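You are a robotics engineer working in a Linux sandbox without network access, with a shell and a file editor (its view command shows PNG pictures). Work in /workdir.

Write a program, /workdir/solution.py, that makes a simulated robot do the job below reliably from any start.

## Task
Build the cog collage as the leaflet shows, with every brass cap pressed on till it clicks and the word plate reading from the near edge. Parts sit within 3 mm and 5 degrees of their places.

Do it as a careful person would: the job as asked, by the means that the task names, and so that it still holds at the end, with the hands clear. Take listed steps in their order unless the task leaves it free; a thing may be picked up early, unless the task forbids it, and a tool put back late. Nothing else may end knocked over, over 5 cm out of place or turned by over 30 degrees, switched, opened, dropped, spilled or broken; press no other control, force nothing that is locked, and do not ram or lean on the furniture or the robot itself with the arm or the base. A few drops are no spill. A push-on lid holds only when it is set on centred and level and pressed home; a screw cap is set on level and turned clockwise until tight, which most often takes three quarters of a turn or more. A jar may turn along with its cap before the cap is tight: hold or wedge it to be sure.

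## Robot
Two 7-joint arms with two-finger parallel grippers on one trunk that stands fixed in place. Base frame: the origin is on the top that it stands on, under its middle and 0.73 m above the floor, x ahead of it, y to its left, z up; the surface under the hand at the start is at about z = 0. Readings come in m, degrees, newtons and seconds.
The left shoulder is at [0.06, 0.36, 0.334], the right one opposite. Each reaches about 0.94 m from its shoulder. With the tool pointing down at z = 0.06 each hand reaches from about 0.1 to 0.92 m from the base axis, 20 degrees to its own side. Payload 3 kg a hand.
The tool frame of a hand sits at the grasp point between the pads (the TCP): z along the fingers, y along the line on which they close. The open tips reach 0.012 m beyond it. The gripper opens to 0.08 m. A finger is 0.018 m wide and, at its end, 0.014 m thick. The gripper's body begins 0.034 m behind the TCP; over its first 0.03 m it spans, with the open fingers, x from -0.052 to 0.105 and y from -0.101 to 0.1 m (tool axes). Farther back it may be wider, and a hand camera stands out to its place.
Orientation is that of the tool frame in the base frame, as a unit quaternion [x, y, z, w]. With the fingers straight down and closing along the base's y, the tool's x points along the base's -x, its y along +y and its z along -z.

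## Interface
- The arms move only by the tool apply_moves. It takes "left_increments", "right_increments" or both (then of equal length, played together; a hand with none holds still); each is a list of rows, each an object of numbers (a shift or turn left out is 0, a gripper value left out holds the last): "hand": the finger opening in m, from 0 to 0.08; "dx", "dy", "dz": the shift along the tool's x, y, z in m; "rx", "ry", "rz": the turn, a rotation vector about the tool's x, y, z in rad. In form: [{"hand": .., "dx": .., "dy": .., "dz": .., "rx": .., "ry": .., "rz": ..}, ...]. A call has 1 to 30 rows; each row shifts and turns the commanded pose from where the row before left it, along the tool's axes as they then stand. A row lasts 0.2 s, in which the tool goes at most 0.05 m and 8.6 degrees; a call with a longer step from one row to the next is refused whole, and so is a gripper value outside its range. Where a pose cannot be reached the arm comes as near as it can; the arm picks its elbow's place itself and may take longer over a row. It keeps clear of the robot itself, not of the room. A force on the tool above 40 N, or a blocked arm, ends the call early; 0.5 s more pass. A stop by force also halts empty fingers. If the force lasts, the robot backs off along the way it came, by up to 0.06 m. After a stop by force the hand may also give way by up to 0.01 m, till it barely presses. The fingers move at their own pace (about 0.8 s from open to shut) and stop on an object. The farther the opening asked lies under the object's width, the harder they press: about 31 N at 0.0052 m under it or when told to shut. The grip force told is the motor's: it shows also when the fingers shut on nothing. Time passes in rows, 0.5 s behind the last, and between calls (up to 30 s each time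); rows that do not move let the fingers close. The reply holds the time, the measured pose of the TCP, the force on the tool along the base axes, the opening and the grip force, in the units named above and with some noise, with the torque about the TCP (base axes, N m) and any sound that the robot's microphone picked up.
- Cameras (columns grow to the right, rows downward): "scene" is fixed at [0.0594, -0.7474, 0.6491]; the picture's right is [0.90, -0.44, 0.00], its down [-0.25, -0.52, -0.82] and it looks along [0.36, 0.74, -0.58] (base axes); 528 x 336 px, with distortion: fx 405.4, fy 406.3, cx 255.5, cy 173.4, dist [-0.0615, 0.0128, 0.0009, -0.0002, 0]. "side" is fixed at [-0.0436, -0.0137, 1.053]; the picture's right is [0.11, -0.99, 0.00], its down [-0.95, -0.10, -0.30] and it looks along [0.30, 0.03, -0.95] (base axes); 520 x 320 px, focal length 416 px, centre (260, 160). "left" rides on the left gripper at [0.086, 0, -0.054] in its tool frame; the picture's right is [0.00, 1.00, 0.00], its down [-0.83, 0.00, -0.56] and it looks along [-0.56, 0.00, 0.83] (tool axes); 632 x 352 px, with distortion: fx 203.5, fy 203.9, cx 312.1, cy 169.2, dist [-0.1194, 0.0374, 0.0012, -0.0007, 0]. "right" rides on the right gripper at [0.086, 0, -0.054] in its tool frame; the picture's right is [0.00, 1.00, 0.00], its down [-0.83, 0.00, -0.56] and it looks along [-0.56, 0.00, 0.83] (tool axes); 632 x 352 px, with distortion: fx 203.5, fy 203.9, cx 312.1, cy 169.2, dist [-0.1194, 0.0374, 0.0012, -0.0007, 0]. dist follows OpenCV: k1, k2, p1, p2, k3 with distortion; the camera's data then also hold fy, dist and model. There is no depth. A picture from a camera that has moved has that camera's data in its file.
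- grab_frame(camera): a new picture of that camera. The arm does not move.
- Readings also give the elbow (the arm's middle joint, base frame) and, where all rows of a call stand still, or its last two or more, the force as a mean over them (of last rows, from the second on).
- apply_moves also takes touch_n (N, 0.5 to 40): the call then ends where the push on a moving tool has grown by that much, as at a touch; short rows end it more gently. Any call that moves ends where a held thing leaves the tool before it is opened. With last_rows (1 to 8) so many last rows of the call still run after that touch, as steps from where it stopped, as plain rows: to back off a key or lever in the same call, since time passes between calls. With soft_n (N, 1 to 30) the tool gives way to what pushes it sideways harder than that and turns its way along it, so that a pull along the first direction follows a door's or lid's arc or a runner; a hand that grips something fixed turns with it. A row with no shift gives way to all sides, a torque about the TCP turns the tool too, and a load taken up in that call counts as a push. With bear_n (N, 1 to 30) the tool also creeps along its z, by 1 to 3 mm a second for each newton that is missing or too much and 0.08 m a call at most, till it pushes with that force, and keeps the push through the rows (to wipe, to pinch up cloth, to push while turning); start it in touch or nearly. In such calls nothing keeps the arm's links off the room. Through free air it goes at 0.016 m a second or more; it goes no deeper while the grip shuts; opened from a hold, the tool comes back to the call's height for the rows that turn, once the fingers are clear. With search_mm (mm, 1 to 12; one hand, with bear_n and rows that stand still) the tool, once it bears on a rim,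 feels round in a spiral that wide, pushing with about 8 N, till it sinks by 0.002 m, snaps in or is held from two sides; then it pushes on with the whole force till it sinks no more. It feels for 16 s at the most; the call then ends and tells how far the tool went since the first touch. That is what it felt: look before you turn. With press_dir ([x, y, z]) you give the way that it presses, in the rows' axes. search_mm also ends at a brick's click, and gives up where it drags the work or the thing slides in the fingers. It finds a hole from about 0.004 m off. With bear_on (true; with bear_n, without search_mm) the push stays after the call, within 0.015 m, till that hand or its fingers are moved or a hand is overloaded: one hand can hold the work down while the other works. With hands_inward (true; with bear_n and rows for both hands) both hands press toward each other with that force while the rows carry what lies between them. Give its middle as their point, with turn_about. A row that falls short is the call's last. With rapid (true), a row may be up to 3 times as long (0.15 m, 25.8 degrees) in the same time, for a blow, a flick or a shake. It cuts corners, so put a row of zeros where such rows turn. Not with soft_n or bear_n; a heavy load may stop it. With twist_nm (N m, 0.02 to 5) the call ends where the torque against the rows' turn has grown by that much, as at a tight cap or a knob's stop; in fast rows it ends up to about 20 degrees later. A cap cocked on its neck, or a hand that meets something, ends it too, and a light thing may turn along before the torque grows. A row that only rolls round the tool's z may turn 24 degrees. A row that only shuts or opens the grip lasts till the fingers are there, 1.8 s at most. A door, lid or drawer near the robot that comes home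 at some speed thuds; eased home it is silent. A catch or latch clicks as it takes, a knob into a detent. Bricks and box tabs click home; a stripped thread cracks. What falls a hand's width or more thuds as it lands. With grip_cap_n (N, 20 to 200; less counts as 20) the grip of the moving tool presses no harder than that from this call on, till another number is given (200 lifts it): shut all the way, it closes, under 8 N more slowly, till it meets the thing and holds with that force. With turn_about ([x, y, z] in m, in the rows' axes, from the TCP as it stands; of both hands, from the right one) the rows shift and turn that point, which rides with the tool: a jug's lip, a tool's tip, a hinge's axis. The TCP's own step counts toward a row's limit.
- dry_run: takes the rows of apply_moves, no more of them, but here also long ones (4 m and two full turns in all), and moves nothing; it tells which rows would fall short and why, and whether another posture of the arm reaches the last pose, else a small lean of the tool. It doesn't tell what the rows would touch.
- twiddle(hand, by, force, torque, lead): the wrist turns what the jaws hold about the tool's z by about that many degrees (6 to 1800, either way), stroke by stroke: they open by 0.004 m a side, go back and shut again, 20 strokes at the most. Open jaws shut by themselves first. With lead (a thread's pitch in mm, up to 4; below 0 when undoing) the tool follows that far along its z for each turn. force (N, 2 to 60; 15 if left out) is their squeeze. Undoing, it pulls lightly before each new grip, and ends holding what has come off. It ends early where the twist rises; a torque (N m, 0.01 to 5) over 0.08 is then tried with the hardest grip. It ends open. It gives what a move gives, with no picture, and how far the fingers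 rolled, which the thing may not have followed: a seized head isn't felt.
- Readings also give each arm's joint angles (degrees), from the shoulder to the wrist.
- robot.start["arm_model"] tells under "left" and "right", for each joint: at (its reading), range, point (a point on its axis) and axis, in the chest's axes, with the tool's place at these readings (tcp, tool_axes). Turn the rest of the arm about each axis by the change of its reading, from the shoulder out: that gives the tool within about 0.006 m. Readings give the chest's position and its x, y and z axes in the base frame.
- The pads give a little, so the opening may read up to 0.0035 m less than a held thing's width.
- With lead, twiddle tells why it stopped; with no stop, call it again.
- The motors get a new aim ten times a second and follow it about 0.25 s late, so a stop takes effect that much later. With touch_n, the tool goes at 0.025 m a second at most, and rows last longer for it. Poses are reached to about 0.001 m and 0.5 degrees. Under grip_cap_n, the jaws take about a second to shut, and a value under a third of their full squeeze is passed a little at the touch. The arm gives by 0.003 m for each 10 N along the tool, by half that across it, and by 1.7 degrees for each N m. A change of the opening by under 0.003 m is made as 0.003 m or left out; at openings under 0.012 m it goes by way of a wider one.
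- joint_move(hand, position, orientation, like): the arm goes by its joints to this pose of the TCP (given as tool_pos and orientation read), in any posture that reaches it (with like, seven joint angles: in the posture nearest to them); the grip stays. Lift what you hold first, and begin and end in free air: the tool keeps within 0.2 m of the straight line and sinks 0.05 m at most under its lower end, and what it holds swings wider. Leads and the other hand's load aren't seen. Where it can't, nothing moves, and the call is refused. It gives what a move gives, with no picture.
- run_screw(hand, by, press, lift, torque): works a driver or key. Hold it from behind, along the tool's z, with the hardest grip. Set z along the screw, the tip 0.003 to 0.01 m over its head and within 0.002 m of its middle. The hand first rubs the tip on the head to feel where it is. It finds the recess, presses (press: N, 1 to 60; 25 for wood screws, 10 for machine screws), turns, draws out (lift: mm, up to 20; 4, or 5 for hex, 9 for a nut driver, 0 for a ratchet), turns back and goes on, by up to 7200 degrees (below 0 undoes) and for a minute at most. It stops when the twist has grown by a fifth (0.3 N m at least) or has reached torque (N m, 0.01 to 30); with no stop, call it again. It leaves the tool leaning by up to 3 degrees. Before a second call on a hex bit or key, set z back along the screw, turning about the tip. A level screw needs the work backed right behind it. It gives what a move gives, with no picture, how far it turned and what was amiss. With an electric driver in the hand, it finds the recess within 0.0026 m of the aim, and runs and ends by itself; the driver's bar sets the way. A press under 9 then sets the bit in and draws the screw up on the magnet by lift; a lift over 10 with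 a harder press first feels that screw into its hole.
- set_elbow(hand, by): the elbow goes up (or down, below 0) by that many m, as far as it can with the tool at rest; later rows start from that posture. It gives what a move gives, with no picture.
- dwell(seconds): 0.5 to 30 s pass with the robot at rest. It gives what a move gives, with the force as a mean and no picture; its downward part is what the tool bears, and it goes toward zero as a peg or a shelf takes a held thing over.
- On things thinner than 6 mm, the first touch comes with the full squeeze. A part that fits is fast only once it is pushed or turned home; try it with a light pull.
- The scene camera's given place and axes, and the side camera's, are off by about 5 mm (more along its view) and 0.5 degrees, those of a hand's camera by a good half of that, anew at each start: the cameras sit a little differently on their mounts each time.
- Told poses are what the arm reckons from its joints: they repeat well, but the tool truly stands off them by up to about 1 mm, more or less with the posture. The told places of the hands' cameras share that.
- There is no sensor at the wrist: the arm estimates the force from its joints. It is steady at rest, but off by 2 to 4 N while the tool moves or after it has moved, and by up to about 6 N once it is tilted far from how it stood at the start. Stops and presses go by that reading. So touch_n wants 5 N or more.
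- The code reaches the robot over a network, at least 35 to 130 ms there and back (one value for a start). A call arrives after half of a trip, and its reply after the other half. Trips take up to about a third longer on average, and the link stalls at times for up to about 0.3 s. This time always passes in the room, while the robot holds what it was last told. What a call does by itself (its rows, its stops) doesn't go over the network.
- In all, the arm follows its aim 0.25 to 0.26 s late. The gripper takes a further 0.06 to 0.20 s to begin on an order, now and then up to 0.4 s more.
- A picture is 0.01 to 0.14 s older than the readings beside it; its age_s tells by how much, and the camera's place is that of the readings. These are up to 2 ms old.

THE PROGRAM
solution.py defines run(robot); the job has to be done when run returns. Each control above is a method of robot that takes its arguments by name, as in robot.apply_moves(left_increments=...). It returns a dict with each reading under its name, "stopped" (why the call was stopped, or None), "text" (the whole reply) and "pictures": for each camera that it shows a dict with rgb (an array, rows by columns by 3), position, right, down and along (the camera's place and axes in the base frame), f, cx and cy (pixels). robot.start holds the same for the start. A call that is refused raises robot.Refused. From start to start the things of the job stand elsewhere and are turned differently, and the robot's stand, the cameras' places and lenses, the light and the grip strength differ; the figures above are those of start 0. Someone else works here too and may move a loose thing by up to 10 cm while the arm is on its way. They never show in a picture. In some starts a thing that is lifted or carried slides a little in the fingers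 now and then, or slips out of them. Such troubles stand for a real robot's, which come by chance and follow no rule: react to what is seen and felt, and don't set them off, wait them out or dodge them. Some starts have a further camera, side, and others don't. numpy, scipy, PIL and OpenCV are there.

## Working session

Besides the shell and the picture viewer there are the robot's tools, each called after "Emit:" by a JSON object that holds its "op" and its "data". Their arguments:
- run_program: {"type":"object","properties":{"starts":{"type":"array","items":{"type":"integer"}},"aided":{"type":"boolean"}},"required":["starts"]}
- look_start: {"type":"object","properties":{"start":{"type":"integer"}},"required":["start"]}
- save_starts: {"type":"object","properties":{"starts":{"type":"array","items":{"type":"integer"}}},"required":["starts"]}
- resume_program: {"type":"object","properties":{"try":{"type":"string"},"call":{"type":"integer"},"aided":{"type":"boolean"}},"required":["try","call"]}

Start 0 reads:
time_s: 0.0
left_tool_pos: [0.578, 0.1026, 0.3079]
left_orientation: [-0.001, 1.0, 0.0, 0.0]
left_contact_force: [0.0, 0.0, 0.0]
left_moment: [0.0, 0.0, 0.0]
left_opening: 0.0801
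left_finger_force: 0.1
left_joint angles: [21.9, 6.5, 4.6, 114.0, -0.6, 59.5, 26.9]
left_elbow: [0.1662, 0.31, 0.6389]
right_tool_pos: [0.502, -0.2472, 0.2514]
right_orientation: [-0.001, 1.0, 0.0, 0.0]
right_contact_force: [0.0, 0.0, 0.0]
right_moment: [0.0, 0.0, 0.0]
right_opening: 0.0801
right_finger_force: 0.0
right_joint angles: [-1.2, -9.6, 15.4, 142.1, 3.4, 47.2, 11.7]
right_elbow: [0.086, -0.3391, 0.6592]
chest position: [0.0, 0.0001, 0.334]
chest axes: [[1.0, 0.0004, 0.0], [-0.0004, 1.0, 0.0], [0.0, 0.0, 1.0]]
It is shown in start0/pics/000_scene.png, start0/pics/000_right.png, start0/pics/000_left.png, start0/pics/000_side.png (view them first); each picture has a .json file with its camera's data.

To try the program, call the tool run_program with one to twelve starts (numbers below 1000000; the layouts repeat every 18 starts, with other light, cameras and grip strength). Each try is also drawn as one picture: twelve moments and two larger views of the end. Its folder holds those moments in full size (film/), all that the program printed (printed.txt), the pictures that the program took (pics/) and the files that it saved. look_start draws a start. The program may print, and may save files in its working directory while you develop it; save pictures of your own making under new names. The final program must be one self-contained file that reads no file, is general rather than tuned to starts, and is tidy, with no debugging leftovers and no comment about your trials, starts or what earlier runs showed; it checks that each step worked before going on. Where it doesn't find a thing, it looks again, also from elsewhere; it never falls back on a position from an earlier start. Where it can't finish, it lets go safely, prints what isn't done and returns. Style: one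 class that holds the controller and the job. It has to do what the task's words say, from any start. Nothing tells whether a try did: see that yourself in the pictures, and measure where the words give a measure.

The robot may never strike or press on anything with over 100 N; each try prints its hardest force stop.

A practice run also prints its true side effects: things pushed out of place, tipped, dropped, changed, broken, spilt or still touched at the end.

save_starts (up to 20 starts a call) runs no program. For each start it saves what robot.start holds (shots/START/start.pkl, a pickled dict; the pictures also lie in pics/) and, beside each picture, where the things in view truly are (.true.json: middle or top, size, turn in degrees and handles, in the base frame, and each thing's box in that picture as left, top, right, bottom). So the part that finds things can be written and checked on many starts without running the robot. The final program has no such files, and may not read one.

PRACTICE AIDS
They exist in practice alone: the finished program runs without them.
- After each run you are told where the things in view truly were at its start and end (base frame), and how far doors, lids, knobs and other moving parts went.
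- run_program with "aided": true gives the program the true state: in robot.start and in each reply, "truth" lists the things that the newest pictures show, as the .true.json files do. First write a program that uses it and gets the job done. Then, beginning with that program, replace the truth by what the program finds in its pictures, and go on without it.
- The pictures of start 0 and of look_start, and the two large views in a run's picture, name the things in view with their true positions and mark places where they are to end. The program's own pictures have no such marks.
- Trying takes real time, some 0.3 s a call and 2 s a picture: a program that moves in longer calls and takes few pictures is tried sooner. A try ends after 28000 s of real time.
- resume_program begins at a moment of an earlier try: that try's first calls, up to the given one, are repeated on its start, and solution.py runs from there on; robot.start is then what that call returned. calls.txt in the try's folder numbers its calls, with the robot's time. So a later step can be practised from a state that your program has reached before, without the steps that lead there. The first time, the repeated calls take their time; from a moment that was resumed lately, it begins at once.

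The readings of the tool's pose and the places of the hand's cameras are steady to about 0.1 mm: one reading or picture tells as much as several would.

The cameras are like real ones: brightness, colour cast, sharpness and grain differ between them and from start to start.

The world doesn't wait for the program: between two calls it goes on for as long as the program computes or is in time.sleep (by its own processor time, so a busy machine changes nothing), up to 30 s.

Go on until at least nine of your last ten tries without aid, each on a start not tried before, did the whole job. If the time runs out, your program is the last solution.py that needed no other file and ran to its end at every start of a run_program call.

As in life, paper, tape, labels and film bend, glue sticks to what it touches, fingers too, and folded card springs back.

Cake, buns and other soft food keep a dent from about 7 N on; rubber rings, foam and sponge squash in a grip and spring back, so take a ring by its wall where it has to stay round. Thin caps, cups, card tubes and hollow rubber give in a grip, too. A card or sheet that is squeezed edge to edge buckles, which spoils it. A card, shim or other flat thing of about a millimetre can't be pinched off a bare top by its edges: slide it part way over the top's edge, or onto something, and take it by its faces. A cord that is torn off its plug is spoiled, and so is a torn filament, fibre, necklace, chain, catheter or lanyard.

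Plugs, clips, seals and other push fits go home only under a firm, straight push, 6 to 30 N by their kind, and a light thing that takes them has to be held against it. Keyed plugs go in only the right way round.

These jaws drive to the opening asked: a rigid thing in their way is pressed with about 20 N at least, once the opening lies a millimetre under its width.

```bash
cd /workdir; ls -laR . | head -50; cat start0/pics/*.json; nproc; free -g; python3 -c "import cv2, scipy, numpy; print(cv2.__version__, scipy.__version__, numpy.__version__)"
```

```text
.:
total 16
drwxr-xr-x  4 agent agent 4096 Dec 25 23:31 .
drwxr-xr-x 22 root  root  4096 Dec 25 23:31 ..
drwxr-xr-x  2 agent agent 4096 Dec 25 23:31 pics
drwxr-xr-x  3 agent agent 4096 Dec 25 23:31 start0

./pics:
total 8
drwxr-xr-x 2 agent agent 4096 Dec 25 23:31 .
drwxr-xr-x 4 agent agent 4096 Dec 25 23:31 ..

./start0:
total 12
drwxr-xr-x 3 agent agent 4096 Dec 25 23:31 .
drwxr-xr-x 4 agent agent 4096 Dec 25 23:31 ..
drwxr-xr-x 2 agent agent 4096 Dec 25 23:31 pics

./start0/pics:
total 1180
drwxr-xr-x 2 agent agent   4096 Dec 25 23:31 .
drwxr-xr-x 3 agent agent   4096 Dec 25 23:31 ..
-rw-r--r-- 1 agent agent    272 Jan  1  1970 000_left.json
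-rw-r--r-- 1 agent agent 321829 Jan  1  1970 000_left.png
-rw-r--r-- 1 agent agent    276 Jan  1  1970 000_right.json
-rw-r--r-- 1 agent agent 345767 Jan  1  1970 000_right.png
-rw-r--r-- 1 agent agent    278 Jan  1  1970 000_scene.json
-rw-r--r-- 1 agent agent 245355 Jan  1  1970 000_scene.png
-rw-r--r-- 1 agent agent    199 Jan  1  1970 000_side.json
-rw-r--r-- 1 agent agent 265972 Jan  1  1970 000_side.png
{"position": [0.4918, 0.1019, 0.3615], "right": [-0.0016, 1.0, -0.0], "down": [0.8285, 0.0013, 0.5601], "along": [0.5601, 0.0009, -0.8285], "f": 203.5, "cx": 312.1, "cy": 169.2, "fy": 203.9, "dist": [-0.1194, 0.0374, 0.0012, -0.0007, 0], "model": "radial", "age_s": 0.076}{"position": [0.4158, -0.2469, 0.3059], "right": [-0.0005, 1.0, -0.0001], "down": [0.8285, 0.0004, 0.5601], "along": [0.5601, 0.0002, -0.8285], "f": 203.5, "cx": 312.1, "cy": 169.2, "fy": 203.9, "dist": [-0.1194, 0.0374, 0.0012, -0.0007, 0], "model": "radial", "age_s": 0.081}{"position": [0.0594, -0.7474, 0.6491], "right": [0.8993, -0.4374, 0.0], "down": [-0.2518, -0.5177, -0.8177], "along": [0.3576, 0.7353, -0.5757], "f": 405.4, "cx": 255.5, "cy": 173.4, "fy": 406.3, "dist": [-0.0615, 0.0128, 0.0009, -0.0002, 0], "model": "radial", "age_s": 0.073}{"position": [-0.0436, -0.0137, 1.053], "right": [0.1056, -0.9944, 0.0], "down": [-0.9478, -0.1006, -0.3025], "along": [0.3008, 0.0319, -0.9532], "f": 416.4, "cx": 260.0, "cy": 160.0, "age_s": 0.065}2
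               total        used        free      shared  buff/cache   available
Mem:               3           0           3           0           0           3
Swap:              0           0           0
4.12.0 1.16.1 2.3.5
```

View /workdir/start0/pics/000_scene.png

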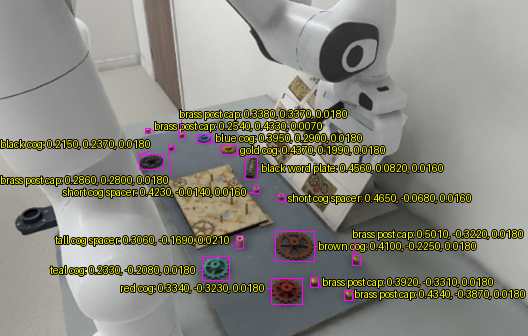

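View /workdir/start0/pics/000_right.png

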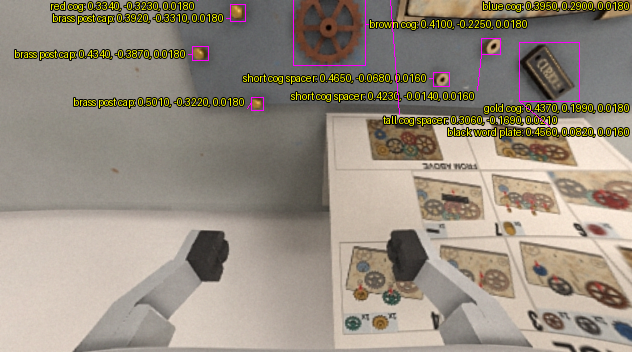

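View /workdir/start0/pics/000_left.png

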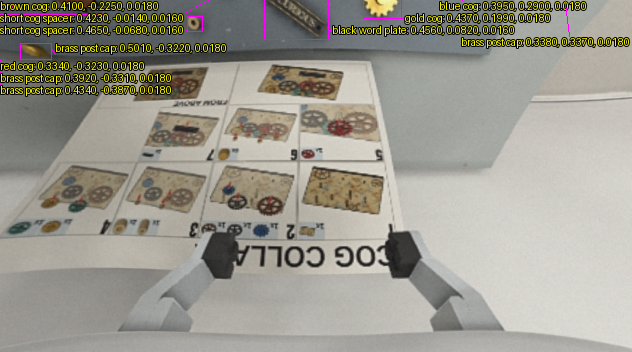

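View /workdir/start0/pics/000_side.png

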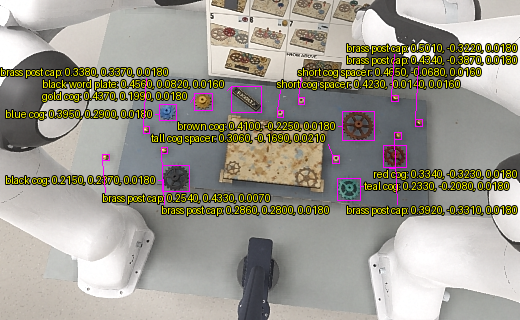

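Emit:
{"op": "save_starts", "data": {"starts": [0,1,2,3,4,5,6,7,8,9,10,11,12,13,14,15,16,17]}}

```text
shots/0: start.pkl, pics/000_scene.true.json, pics/000_right.true.json, pics/000_left.true.json, pics/000_side.true.json
shots/1: start.pkl, pics/000_scene.true.json, pics/000_right.true.json, pics/000_left.true.json, pics/000_side.true.json
shots/2: start.pkl, pics/000_scene.true.json, pics/000_right.true.json, pics/000_left.true.json, pics/000_side.true.json
shots/3: start.pkl, pics/000_scene.true.json, pics/000_right.true.json, pics/000_left.true.json, pics/000_side.true.json
shots/4: start.pkl, pics/000_scene.true.json, pics/000_right.true.json, pics/000_left.true.json, pics/000_side.true.json
shots/5: start.pkl, pics/000_scene.true.json, pics/000_right.true.json, pics/000_left.true.json, pics/000_side.true.json
shots/6: start.pkl, pics/000_scene.true.json, pics/000_right.true.json, pics/000_left.true.json, pics/000_side.true.json
shots/7: start.pkl, pics/000_scene.true.json, pics/000_right.true.json, pics/000_left.true.json, pics/000_side.true.json
shots/8: start.pkl, pics/000_scene.true.json, pics/000_right.true.json, pics/000_left.true.json, pics/000_side.true.json
shots/9: start.pkl, pics/000_scene.true.json, pics/000_right.true.json, pics/000_left.true.json, pics/000_side.true.json
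shots/10: start.pkl, pics/000_scene.true.json, pics/000_right.true.json, pics/000_left.true.json, pics/000_side.true.json
shots/11: start.pkl, pics/000_scene.true.json, pics/000_right.true.json, pics/000_left.true.json, pics/000_side.true.json
shots/12: start.pkl, pics/000_scene.true.json, pics/000_right.true.json, pics/000_left.true.json, pics/000_side.true.json
shots/13: start.pkl, pics/000_scene.true.json, pics/000_right.true.json, pics/000_left.true.json, pics/000_side.true.json
shots/14: start.pkl, pics/000_scene.true.json, pics/000_right.true.json, pics/000_left.true.json, pics/000_side.true.json
shots/15: start.pkl, pics/000_scene.true.json, pics/000_right.true.json, pics/000_left.true.json, pics/000_side.true.json
shots/16: start.pkl, pics/000_scene.true.json, pics/000_right.true.json, pics/000_left.true.json, pics/000_side.true.json
shots/17: start.pkl, pics/000_scene.true.json, pics/000_right.true.json, pics/000_left.true.json, pics/000_side.true.json
```

```bash
cd /workdir; ls -R shots/0; cat shots/0/pics/000_side.true.json; echo; python3 -c "
import pickle
s=pickle.load(open('shots/0/start.pkl','rb'))
for k,v in s.items():
    if k=='pictures':
        for c,p in v.items(): print(c,{a:(b if a!='rgb' else b.shape) for a,b in p.items()})
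    else: print(k,':',v)
"
```

```text
shots/0:
pics
start.pkl

shots/0/pics:
000_left.json
000_left.png
000_left.true.json
000_right.json
000_right.png
000_right.true.json
000_scene.json
000_scene.png
000_scene.true.json
000_side.json
000_side.png
000_side.true.json
{"time_s": 0.0, "things": [{"name": "brown cog", "centre": [0.41, -0.225, 0.018], "size": [0.082, 0.082, 0.014], "yaw": -90.0, "tilt": 0, "foot_top_z": [0.011, 0.025], "box": [342, 111, 374, 140]}, {"name": "black cog", "centre": [0.215, 0.237, 0.018], "size": [0.066, 0.066, 0.014], "yaw": 89.0, "tilt": 0, "foot_top_z": [0.011, 0.025], "box": [162, 165, 189, 191]}, {"name": "blue cog", "centre": [0.395, 0.29, 0.018], "size": [0.042, 0.042, 0.014], "yaw": -56.0, "tilt": 0, "foot_top_z": [0.011, 0.025], "box": [159, 104, 176, 120]}, {"name": "teal cog", "centre": [0.233, -0.208, 0.018], "size": [0.056, 0.056, 0.014], "yaw": 140.0, "tilt": 0, "foot_top_z": [0.011, 0.025], "box": [337, 178, 360, 200]}, {"name": "short cog spacer", "centre": [0.423, -0.014, 0.016], "size": [0.016, 0.015, 0.01], "yaw": 143.0, "tilt": 0, "foot_top_z": [0.011, 0.021], "box": [277, 110, 283, 117]}, {"name": "gold cog", "centre": [0.437, 0.199, 0.018], "size": [0.046, 0.046, 0.014], "yaw": -115.0, "tilt": 0, "foot_top_z": [0.011, 0.025], "box": [194, 93, 212, 110]}, {"name": "short cog spacer", "centre": [0.465, -0.068, 0.016], "size": [0.016, 0.015, 0.01], "yaw": 51.0, "tilt": 0, "foot_top_z": [0.011, 0.021], "box": [298, 97, 304, 104]}, {"name": "red cog", "centre": [0.334, -0.323, 0.018], "size": [0.056, 0.056, 0.014], "yaw": -62.0, "tilt": 0, "foot_top_z": [0.011, 0.025], "box": [383, 145, 406, 167]}, {"name": "tall cog spacer", "centre": [0.306, -0.169, 0.021], "size": [0.016, 0.015, 0.02], "yaw": 144.0, "tilt": 0, "foot_top_z":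 [0.011, 0.031], "box": [332, 155, 339, 163]}, {"name": "black word plate", "centre": [0.456, 0.082, 0.016], "size": [0.09, 0.022, 0.009], "yaw": 56.0, "tilt": 0, "foot_top_z": [0.011, 0.02], "box": [231, 86, 261, 112]}, {"name": "brass post cap", "centre": [0.254, 0.433, 0.007], "size": [0.015, 0.015, 0.014], "yaw": -105.0, "tilt": 0, "foot_top_z": [0.0, 0.014], "box": [102, 154, 109, 160]}, {"name": "brass post cap", "centre": [0.286, 0.28, 0.018], "size": [0.015, 0.015, 0.014], "yaw": -172.0, "tilt": 0, "foot_top_z": [0.011, 0.025], "box": [161, 147, 167, 153]}, {"name": "brass post cap", "centre": [0.338, 0.337, 0.018], "size": [0.015, 0.015, 0.014], "yaw": -58.0, "tilt": 0, "foot_top_z": [0.011, 0.025], "box": [143, 126, 149, 133]}, {"name": "brass post cap", "centre": [0.392, -0.331, 0.018], "size": [0.015, 0.015, 0.014], "yaw": -88.0, "tilt": 0, "foot_top_z": [0.011, 0.025], "box": [394, 132, 401, 139]}, {"name": "brass post cap", "centre": [0.434, -0.387, 0.018], "size": [0.015, 0.015, 0.014], "yaw": -73.0, "tilt": 0, "foot_top_z": [0.011, 0.025], "box": [415, 119, 422, 126]}, {"name": "brass post cap", "centre": [0.501, -0.322, 0.018], "size": [0.015, 0.015, 0.014], "yaw": -147.0, "tilt": 0, "foot_top_z": [0.011, 0.025], "box": [391, 95, 398, 101]}]}
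stopped : None
text : time_s: 0.0
left_tool_pos: [0.578, 0.1026, 0.3079]
left_orientation: [-0.001, 1.0, 0.0, 0.0]
left_contact_force: [0.0, 0.0, 0.0]
left_moment: [0.0, 0.0, 0.0]
left_opening: 0.0801
left_finger_force: 0.1
left_joint angles: [21.9, 6.5, 4.6, 114.0, -0.6, 59.5, 26.9]
left_elbow: [0.1662, 0.31, 0.6389]
right_tool_pos: [0.502, -0.2472, 0.2514]
right_orientation: [-0.001, 1.0, 0.0, 0.0]
right_contact_force: [0.0, 0.0, 0.0]
right_moment: [0.0, 0.0, 0.0]
right_opening: 0.0801
right_finger_force: 0.0
right_joint angles: [-1.2, -9.6, 15.4, 142.1, 3.4, 47.2, 11.7]
right_elbow: [0.086, -0.3391, 0.6592]
chest position: [0.0, 0.0001, 0.334]
chest axes: [[1.0, 0.0004, 0.0], [-0.0004, 1.0, 0.0], [0.0, 0.0, 1.0]]
time_s : 0.0
left_tool_pos : [0.578, 0.1026, 0.3079]
left_orientation : [-0.001, 1.0, 0.0, 0.0]
left_contact_force : [0.0, 0.0, 0.0]
left_moment : [0.0, 0.0, 0.0]
left_opening : 0.0801
left_finger_force : 0.1
left_joint angles : [21.9, 6.5, 4.6, 114.0, -0.6, 59.5, 26.9]
left_elbow : [0.1662, 0.31, 0.6389]
right_tool_pos : [0.502, -0.2472, 0.2514]
right_orientation : [-0.001, 1.0, 0.0, 0.0]
right_contact_force : [0.0, 0.0, 0.0]
right_moment : [0.0, 0.0, 0.0]
right_opening : 0.0801
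right_finger_force : 0.0
right_joint angles : [-1.2, -9.6, 15.4, 142.1, 3.4, 47.2, 11.7]
right_elbow : [0.086, -0.3391, 0.6592]
chest position : [0.0, 0.0001, 0.334]
chest axes : [[1.0, 0.0004, 0.0], [-0.0004, 1.0, 0.0], [0.0, 0.0, 1.0]]
scene {'position': array([ 0.0594, -0.7474,  0.6491]), 'right': array([ 0.8993, -0.4374,  0.    ]), 'down': array([-0.2518, -0.5177, -0.8177]), 'along': array([ 0.3576,  0.7353, -0.5757]), 'f': 405.4, 'cx': 255.5, 'cy': 173.4, 'fy': 406.3, 'dist': array([-0.0615,  0.0128,  0.0009, -0.0002,  0.    ]), 'model': 'radial', 'age_s': 0.073, 'rgb': (336, 528, 3)}
right {'position': array([ 0.4158, -0.2469,  0.3059]), 'right': array([-5.e-04,  1.e+00, -1.e-04]), 'down': array([8.285e-01, 4.000e-04, 5.601e-01]), 'along': array([ 5.601e-01,  2.000e-04, -8.285e-01]), 'f': 203.5, 'cx': 312.1, 'cy': 169.2, 'fy': 203.9, 'dist': array([-0.1194,  0.0374,  0.0012, -0.0007,  0.    ]), 'model': 'radial', 'age_s': 0.081, 'rgb': (352, 632, 3)}
left {'position': array([0.4918, 0.1019, 0.3615]), 'right': array([-0.0016,  1.    , -0.    ]), 'down': array([0.8285, 0.0013, 0.5601]), 'along': array([ 0.5601,  0.0009, -0.8285]), 'f': 203.5, 'cx': 312.1, 'cy': 169.2, 'fy': 203.9, 'dist': array([-0.1194,  0.0374,  0.0012, -0.0007,  0.    ]), 'model': 'radial', 'age_s': 0.076, 'rgb': (352, 632, 3)}
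side {'position': array([-0.0436, -0.0137,  1.053 ]), 'right': array([ 0.1056, -0.9944,  0.    ]), 'down': array([-0.9478, -0.1006, -0.3025]), 'along': array([ 0.3008,  0.0319, -0.9532]), 'f': 416.4, 'cx': 260.0, 'cy': 160.0, 'age_s': 0.065, 'rgb': (320, 520, 3)}
arm_model : {'left': {'at': [21.94, 6.52, 4.62, 113.97, -0.56, 59.54, 26.91], 'range': [[-164.0, 164.0], [-99.0, 99.0], [-164.0, 164.0], [6.0, 174.0], [-164.0, 164.0], [-33.0, 179.0], [-209.0, 119.0]], 'point': [[0.06, 0.36, 0.0], [0.06, 0.36, 0.0], [0.0933, 0.3466, 0.314], [0.1666, 0.3099, 0.3047], [0.4996, 0.1424, 0.1811], [0.4996, 0.1424, 0.1811], [0.5781, 0.1026, 0.0741]], 'axis': [[0.0, 0.0, -1.0], [0.3737, 0.9276, 0.0], [-0.1053, 0.0424, -0.9935], [0.4466, 0.8947, -0.0091], [-0.7691, 0.3891, 0.507], [0.4511, 0.8925, -0.0007], [0.0004, 0.0006, 1.0]], 'slides': [False, False, False, False, False, False, False], 'tcp': [0.5781, 0.1026, -0.0259], 'tool_axes': [[-1.0, -0.0018, 0.0004], [-0.0018, 1.0, -0.0006], [-0.0004, -0.0006, -1.0]]}, 'right': {'at': [-1.17, -9.6, 15.42, 142.1, 3.43, 47.23, 11.67], 'range': [[-164.0, 164.0], [-99.0, 99.0], [-164.0, 164.0], [6.0, 174.0], [-164.0, 164.0], [-33.0, 179.0], [-209.0, 119.0]], 'point': [[0.06, -0.36, 0.0], [0.06, -0.36, 0.0], [0.0073, -0.3589, 0.3116], [0.0861, -0.3386, 0.3249], [0.4159, -0.2653, 0.1245], [0.4159, -0.2653, 0.1245], [0.502, -0.2475, 0.0174]], 'axis': [[0.0, 0.0, 1.0], [0.0205, 0.9998, 0.0], [-0.1668, 0.0034, 0.986], [-0.2423, 0.9692, -0.0444], [0.7187, 0.1486, -0.6793], [-0.203, 0.9792, -0.0005], [-0.0003, -0.0006, -1.0]], 'slides': [False, False, False, False, False, False, False], 'tcp': [0.502, -0.2476, -0.0826], 'tool_axes': [[-1.0, -0.0007, 0.0003], [-0.0007, 1.0, -0.0006], [-0.0003, -0.0006, -1.0]]}}
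```

```bash
cd /workdir; mkdir -p v; python3 -c "
import pickle, cv2, numpy as np, json
for cam in ['side','scene','left','right']:
    ims=[]
    for i in range(18):
        s=pickle.load(open(f'shots/{i}/start.pkl','rb'))
        p=s['pictures'].get(cam)
        if p is None: im=np.zeros((320,520,3),np.uint8)
        else: im=p['rgb'][:,:,::-1].copy()
        if cam=='side' or 1: print(cam,i,im.shape, None if p is None else (p['position'], p['f']))
        im=cv2.resize(im,(600,360))
        cv2.putText(im,str(i),(5,25),0,1,(0,0,255),2)
        ims.append(im)
    for h in range(2):
        cv2.imwrite(f'v/{cam}{h}.png',np.vstack([np.hstack(ims[h*9+r*3:h*9+r*3+3]) for r in range(3)]))
"
```

```text
side 0 (320, 520, 3) (array([-0.0436, -0.0137,  1.053 ]), 416.4)
side 1 (320, 520, 3) (array([0.5291, 0.8183, 0.6942]), 377.3)
side 2 (320, 520, 3) (array([ 0.0047, -0.1394,  1.0429]), 439.6)
side 3 (320, 520, 3) (array([ 0.0056, -0.1272,  1.0659]), 272.9)
side 4 (320, 520, 3) (array([-0.0333, -0.0439,  1.0592]), 391.8)
side 5 (320, 520, 3) (array([0.0572, 0.7054, 0.7481]), 364.6)
side 6 (320, 520, 3) (array([0.0143, 0.031 , 1.0577]), 439.6)
side 7 (320, 520, 3) (array([0.0608, 0.0682, 1.0718]), 438.7)
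side 8 (320, 520, 3) (array([0.024 , 0.7448, 0.7691]), 341.8)
side 9 (320, 520, 3) (array([0.062 , 0.1173, 1.0911]), 439.6)
side 10 (320, 520, 3) (array([0.1889, 0.0968, 1.0702]), 388.1)
side 11 (320, 520, 3) (array([0.046 , 0.0355, 1.111 ]), 439.6)
side 12 (320, 520, 3) (array([0.3551, 0.79  , 0.6797]), 334.2)
side 13 (320, 520, 3) (array([5.9600e-02, 1.0000e-04, 1.0185e+00]), 354.6)
side 14 (320, 520, 3) (array([-0.01  ,  0.8974,  0.3541]), 437.1)
side 15 (320, 520, 3) (array([-0.0331, -0.0401,  1.0889]), 399.7)
side 16 (320, 520, 3) (array([ 0.0188, -0.1069,  1.0716]), 439.6)
side 17 (320, 520, 3) (array([0.0447, 0.0697, 1.0469]), 439.6)
scene 0 (336, 528, 3) (array([ 0.0594, -0.7474,  0.6491]), 405.4)
scene 1 (336, 528, 3) (array([ 0.0795, -0.6315,  0.6942]), 430.4)
scene 2 (336, 528, 3) (array([ 0.1085, -0.7397,  0.8069]), 433.3)
scene 3 (336, 528, 3) (array([ 0.3881, -0.8658,  0.5338]), 390.5)
scene 4 (336, 528, 3) (array([ 0.0935, -0.9604,  1.0003]), 433.3)
scene 5 (336, 528, 3) (array([ 0.1966, -0.7942,  0.7483]), 355.3)
scene 6 (336, 528, 3) (array([ 0.1101, -0.6718,  0.7763]), 433.3)
scene 7 (336, 528, 3) (array([0.2948, 0.7591, 0.6562]), 367.5)
scene 8 (336, 528, 3) (array([ 0.1123, -0.7074,  0.769 ]), 393.4)
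scene 9 (336, 528, 3) (array([ 0.0244, -0.6522,  0.7842]), 433.3)
scene 10 (336, 528, 3) (array([0.0313, 0.7067, 0.6221]), 382.3)
scene 11 (336, 528, 3) (array([-0.0788, -0.7425,  0.7661]), 433.3)
scene 12 (336, 528, 3) (array([-0.0299, -0.705 ,  0.7313]), 400.8)
scene 13 (336, 528, 3) (array([0.3388, 0.5226, 0.8315]), 414.8)
scene 14 (336, 528, 3) (array([ 0.5328, -0.8739,  0.3542]), 424.7)
scene 15 (336, 528, 3) (array([ 0.0529, -0.8024,  0.7005]), 417.4)
scene 16 (336, 528, 3) (array([ 0.1751, -0.8173,  0.6382]), 363.3)
scene 17 (336, 528, 3) (array([ 0.3062, -0.6817,  0.7749]), 385.1)
left 0 (352, 632, 3) (array([0.4918, 0.1019, 0.3615]), 203.5)
left 1 (352, 632, 3) (array([0.5496, 0.2758, 0.3538]), 203.5)
left 2 (352, 632, 3) (array([0.5395, 0.0351, 0.3126]), 203.5)
left 3 (352, 632, 3) (array([0.5336, 0.201 , 0.3908]), 203.5)
left 4 (352, 632, 3) (array([0.5554, 0.0761, 0.3062]), 203.5)
left 5 (352, 632, 3) (array([0.4717, 0.1424, 0.3714]), 203.5)
left 6 (352, 632, 3) (array([0.4613, 0.1774, 0.3968]), 203.5)
left 7 (352, 632, 3) (array([0.4051, 0.2306, 0.4039]), 203.5)
left 8 (352, 632, 3) (array([0.4037, 0.1565, 0.3985]), 203.5)
left 9 (352, 632, 3) (array([0.5517, 0.2545, 0.3685]), 203.5)
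left 10 (352, 632, 3) (array([0.5138, 0.1301, 0.3668]), 203.5)
left 11 (352, 632, 3) (array([0.4555, 0.0382, 0.4057]), 203.5)
left 12 (352, 632, 3) (array([0.5559, 0.1922, 0.3772]), 203.5)
left 13 (352, 632, 3) (array([0.4698, 0.0748, 0.31  ]), 203.5)
left 14 (352, 632, 3) (array([0.5567, 0.1974, 0.3442]), 203.5)
left 15 (352, 632, 3) (array([0.447 , 0.1737, 0.3255]), 203.5)
left 16 (352, 632, 3) (array([0.558 , 0.0904, 0.3503]), 203.5)
left 17 (352, 632, 3) (array([0.5527, 0.2079, 0.3024]), 203.5)
right 0 (352, 632, 3) (array([ 0.4158, -0.2469,  0.3059]), 203.5)
right 1 (352, 632, 3) (array([ 0.4853, -0.2002,  0.3102]), 203.5)
right 2 (352, 632, 3) (array([ 0.3633, -0.4998,  0.3203]), 203.5)
right 3 (352, 632, 3) (array([ 0.5091, -0.3462,  0.41  ]), 203.5)
right 4 (352, 632, 3) (array([ 0.4278, -0.4009,  0.3973]), 203.5)
right 5 (352, 632, 3) (array([ 0.4563, -0.3631,  0.3446]), 203.5)
right 6 (352, 632, 3) (array([ 0.4133, -0.2515,  0.3238]), 203.5)
right 7 (352, 632, 3) (array([ 0.3965, -0.2899,  0.4081]), 203.5)
right 8 (352, 632, 3) (array([ 0.4284, -0.2396,  0.355 ]), 203.5)
right 9 (352, 632, 3) (array([ 0.3975, -0.2844,  0.4059]), 203.5)
right 10 (352, 632, 3) (array([ 0.383 , -0.2517,  0.3439]), 203.5)
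right 11 (352, 632, 3) (array([ 0.3489, -0.3147,  0.3824]), 203.5)
right 12 (352, 632, 3) (array([ 0.4001, -0.2885,  0.3799]), 203.5)
right 13 (352, 632, 3) (array([ 0.3971, -0.3273,  0.3467]), 203.5)
right 14 (352, 632, 3) (array([ 0.4883, -0.3399,  0.3921]), 203.5)
right 15 (352, 632, 3) (array([ 0.4613, -0.4209,  0.3939]), 203.5)
right 16 (352, 632, 3) (array([ 0.5179, -0.3444,  0.3769]), 203.5)
right 17 (352, 632, 3) (array([ 0.5214, -0.3001,  0.3826]), 203.5)
```

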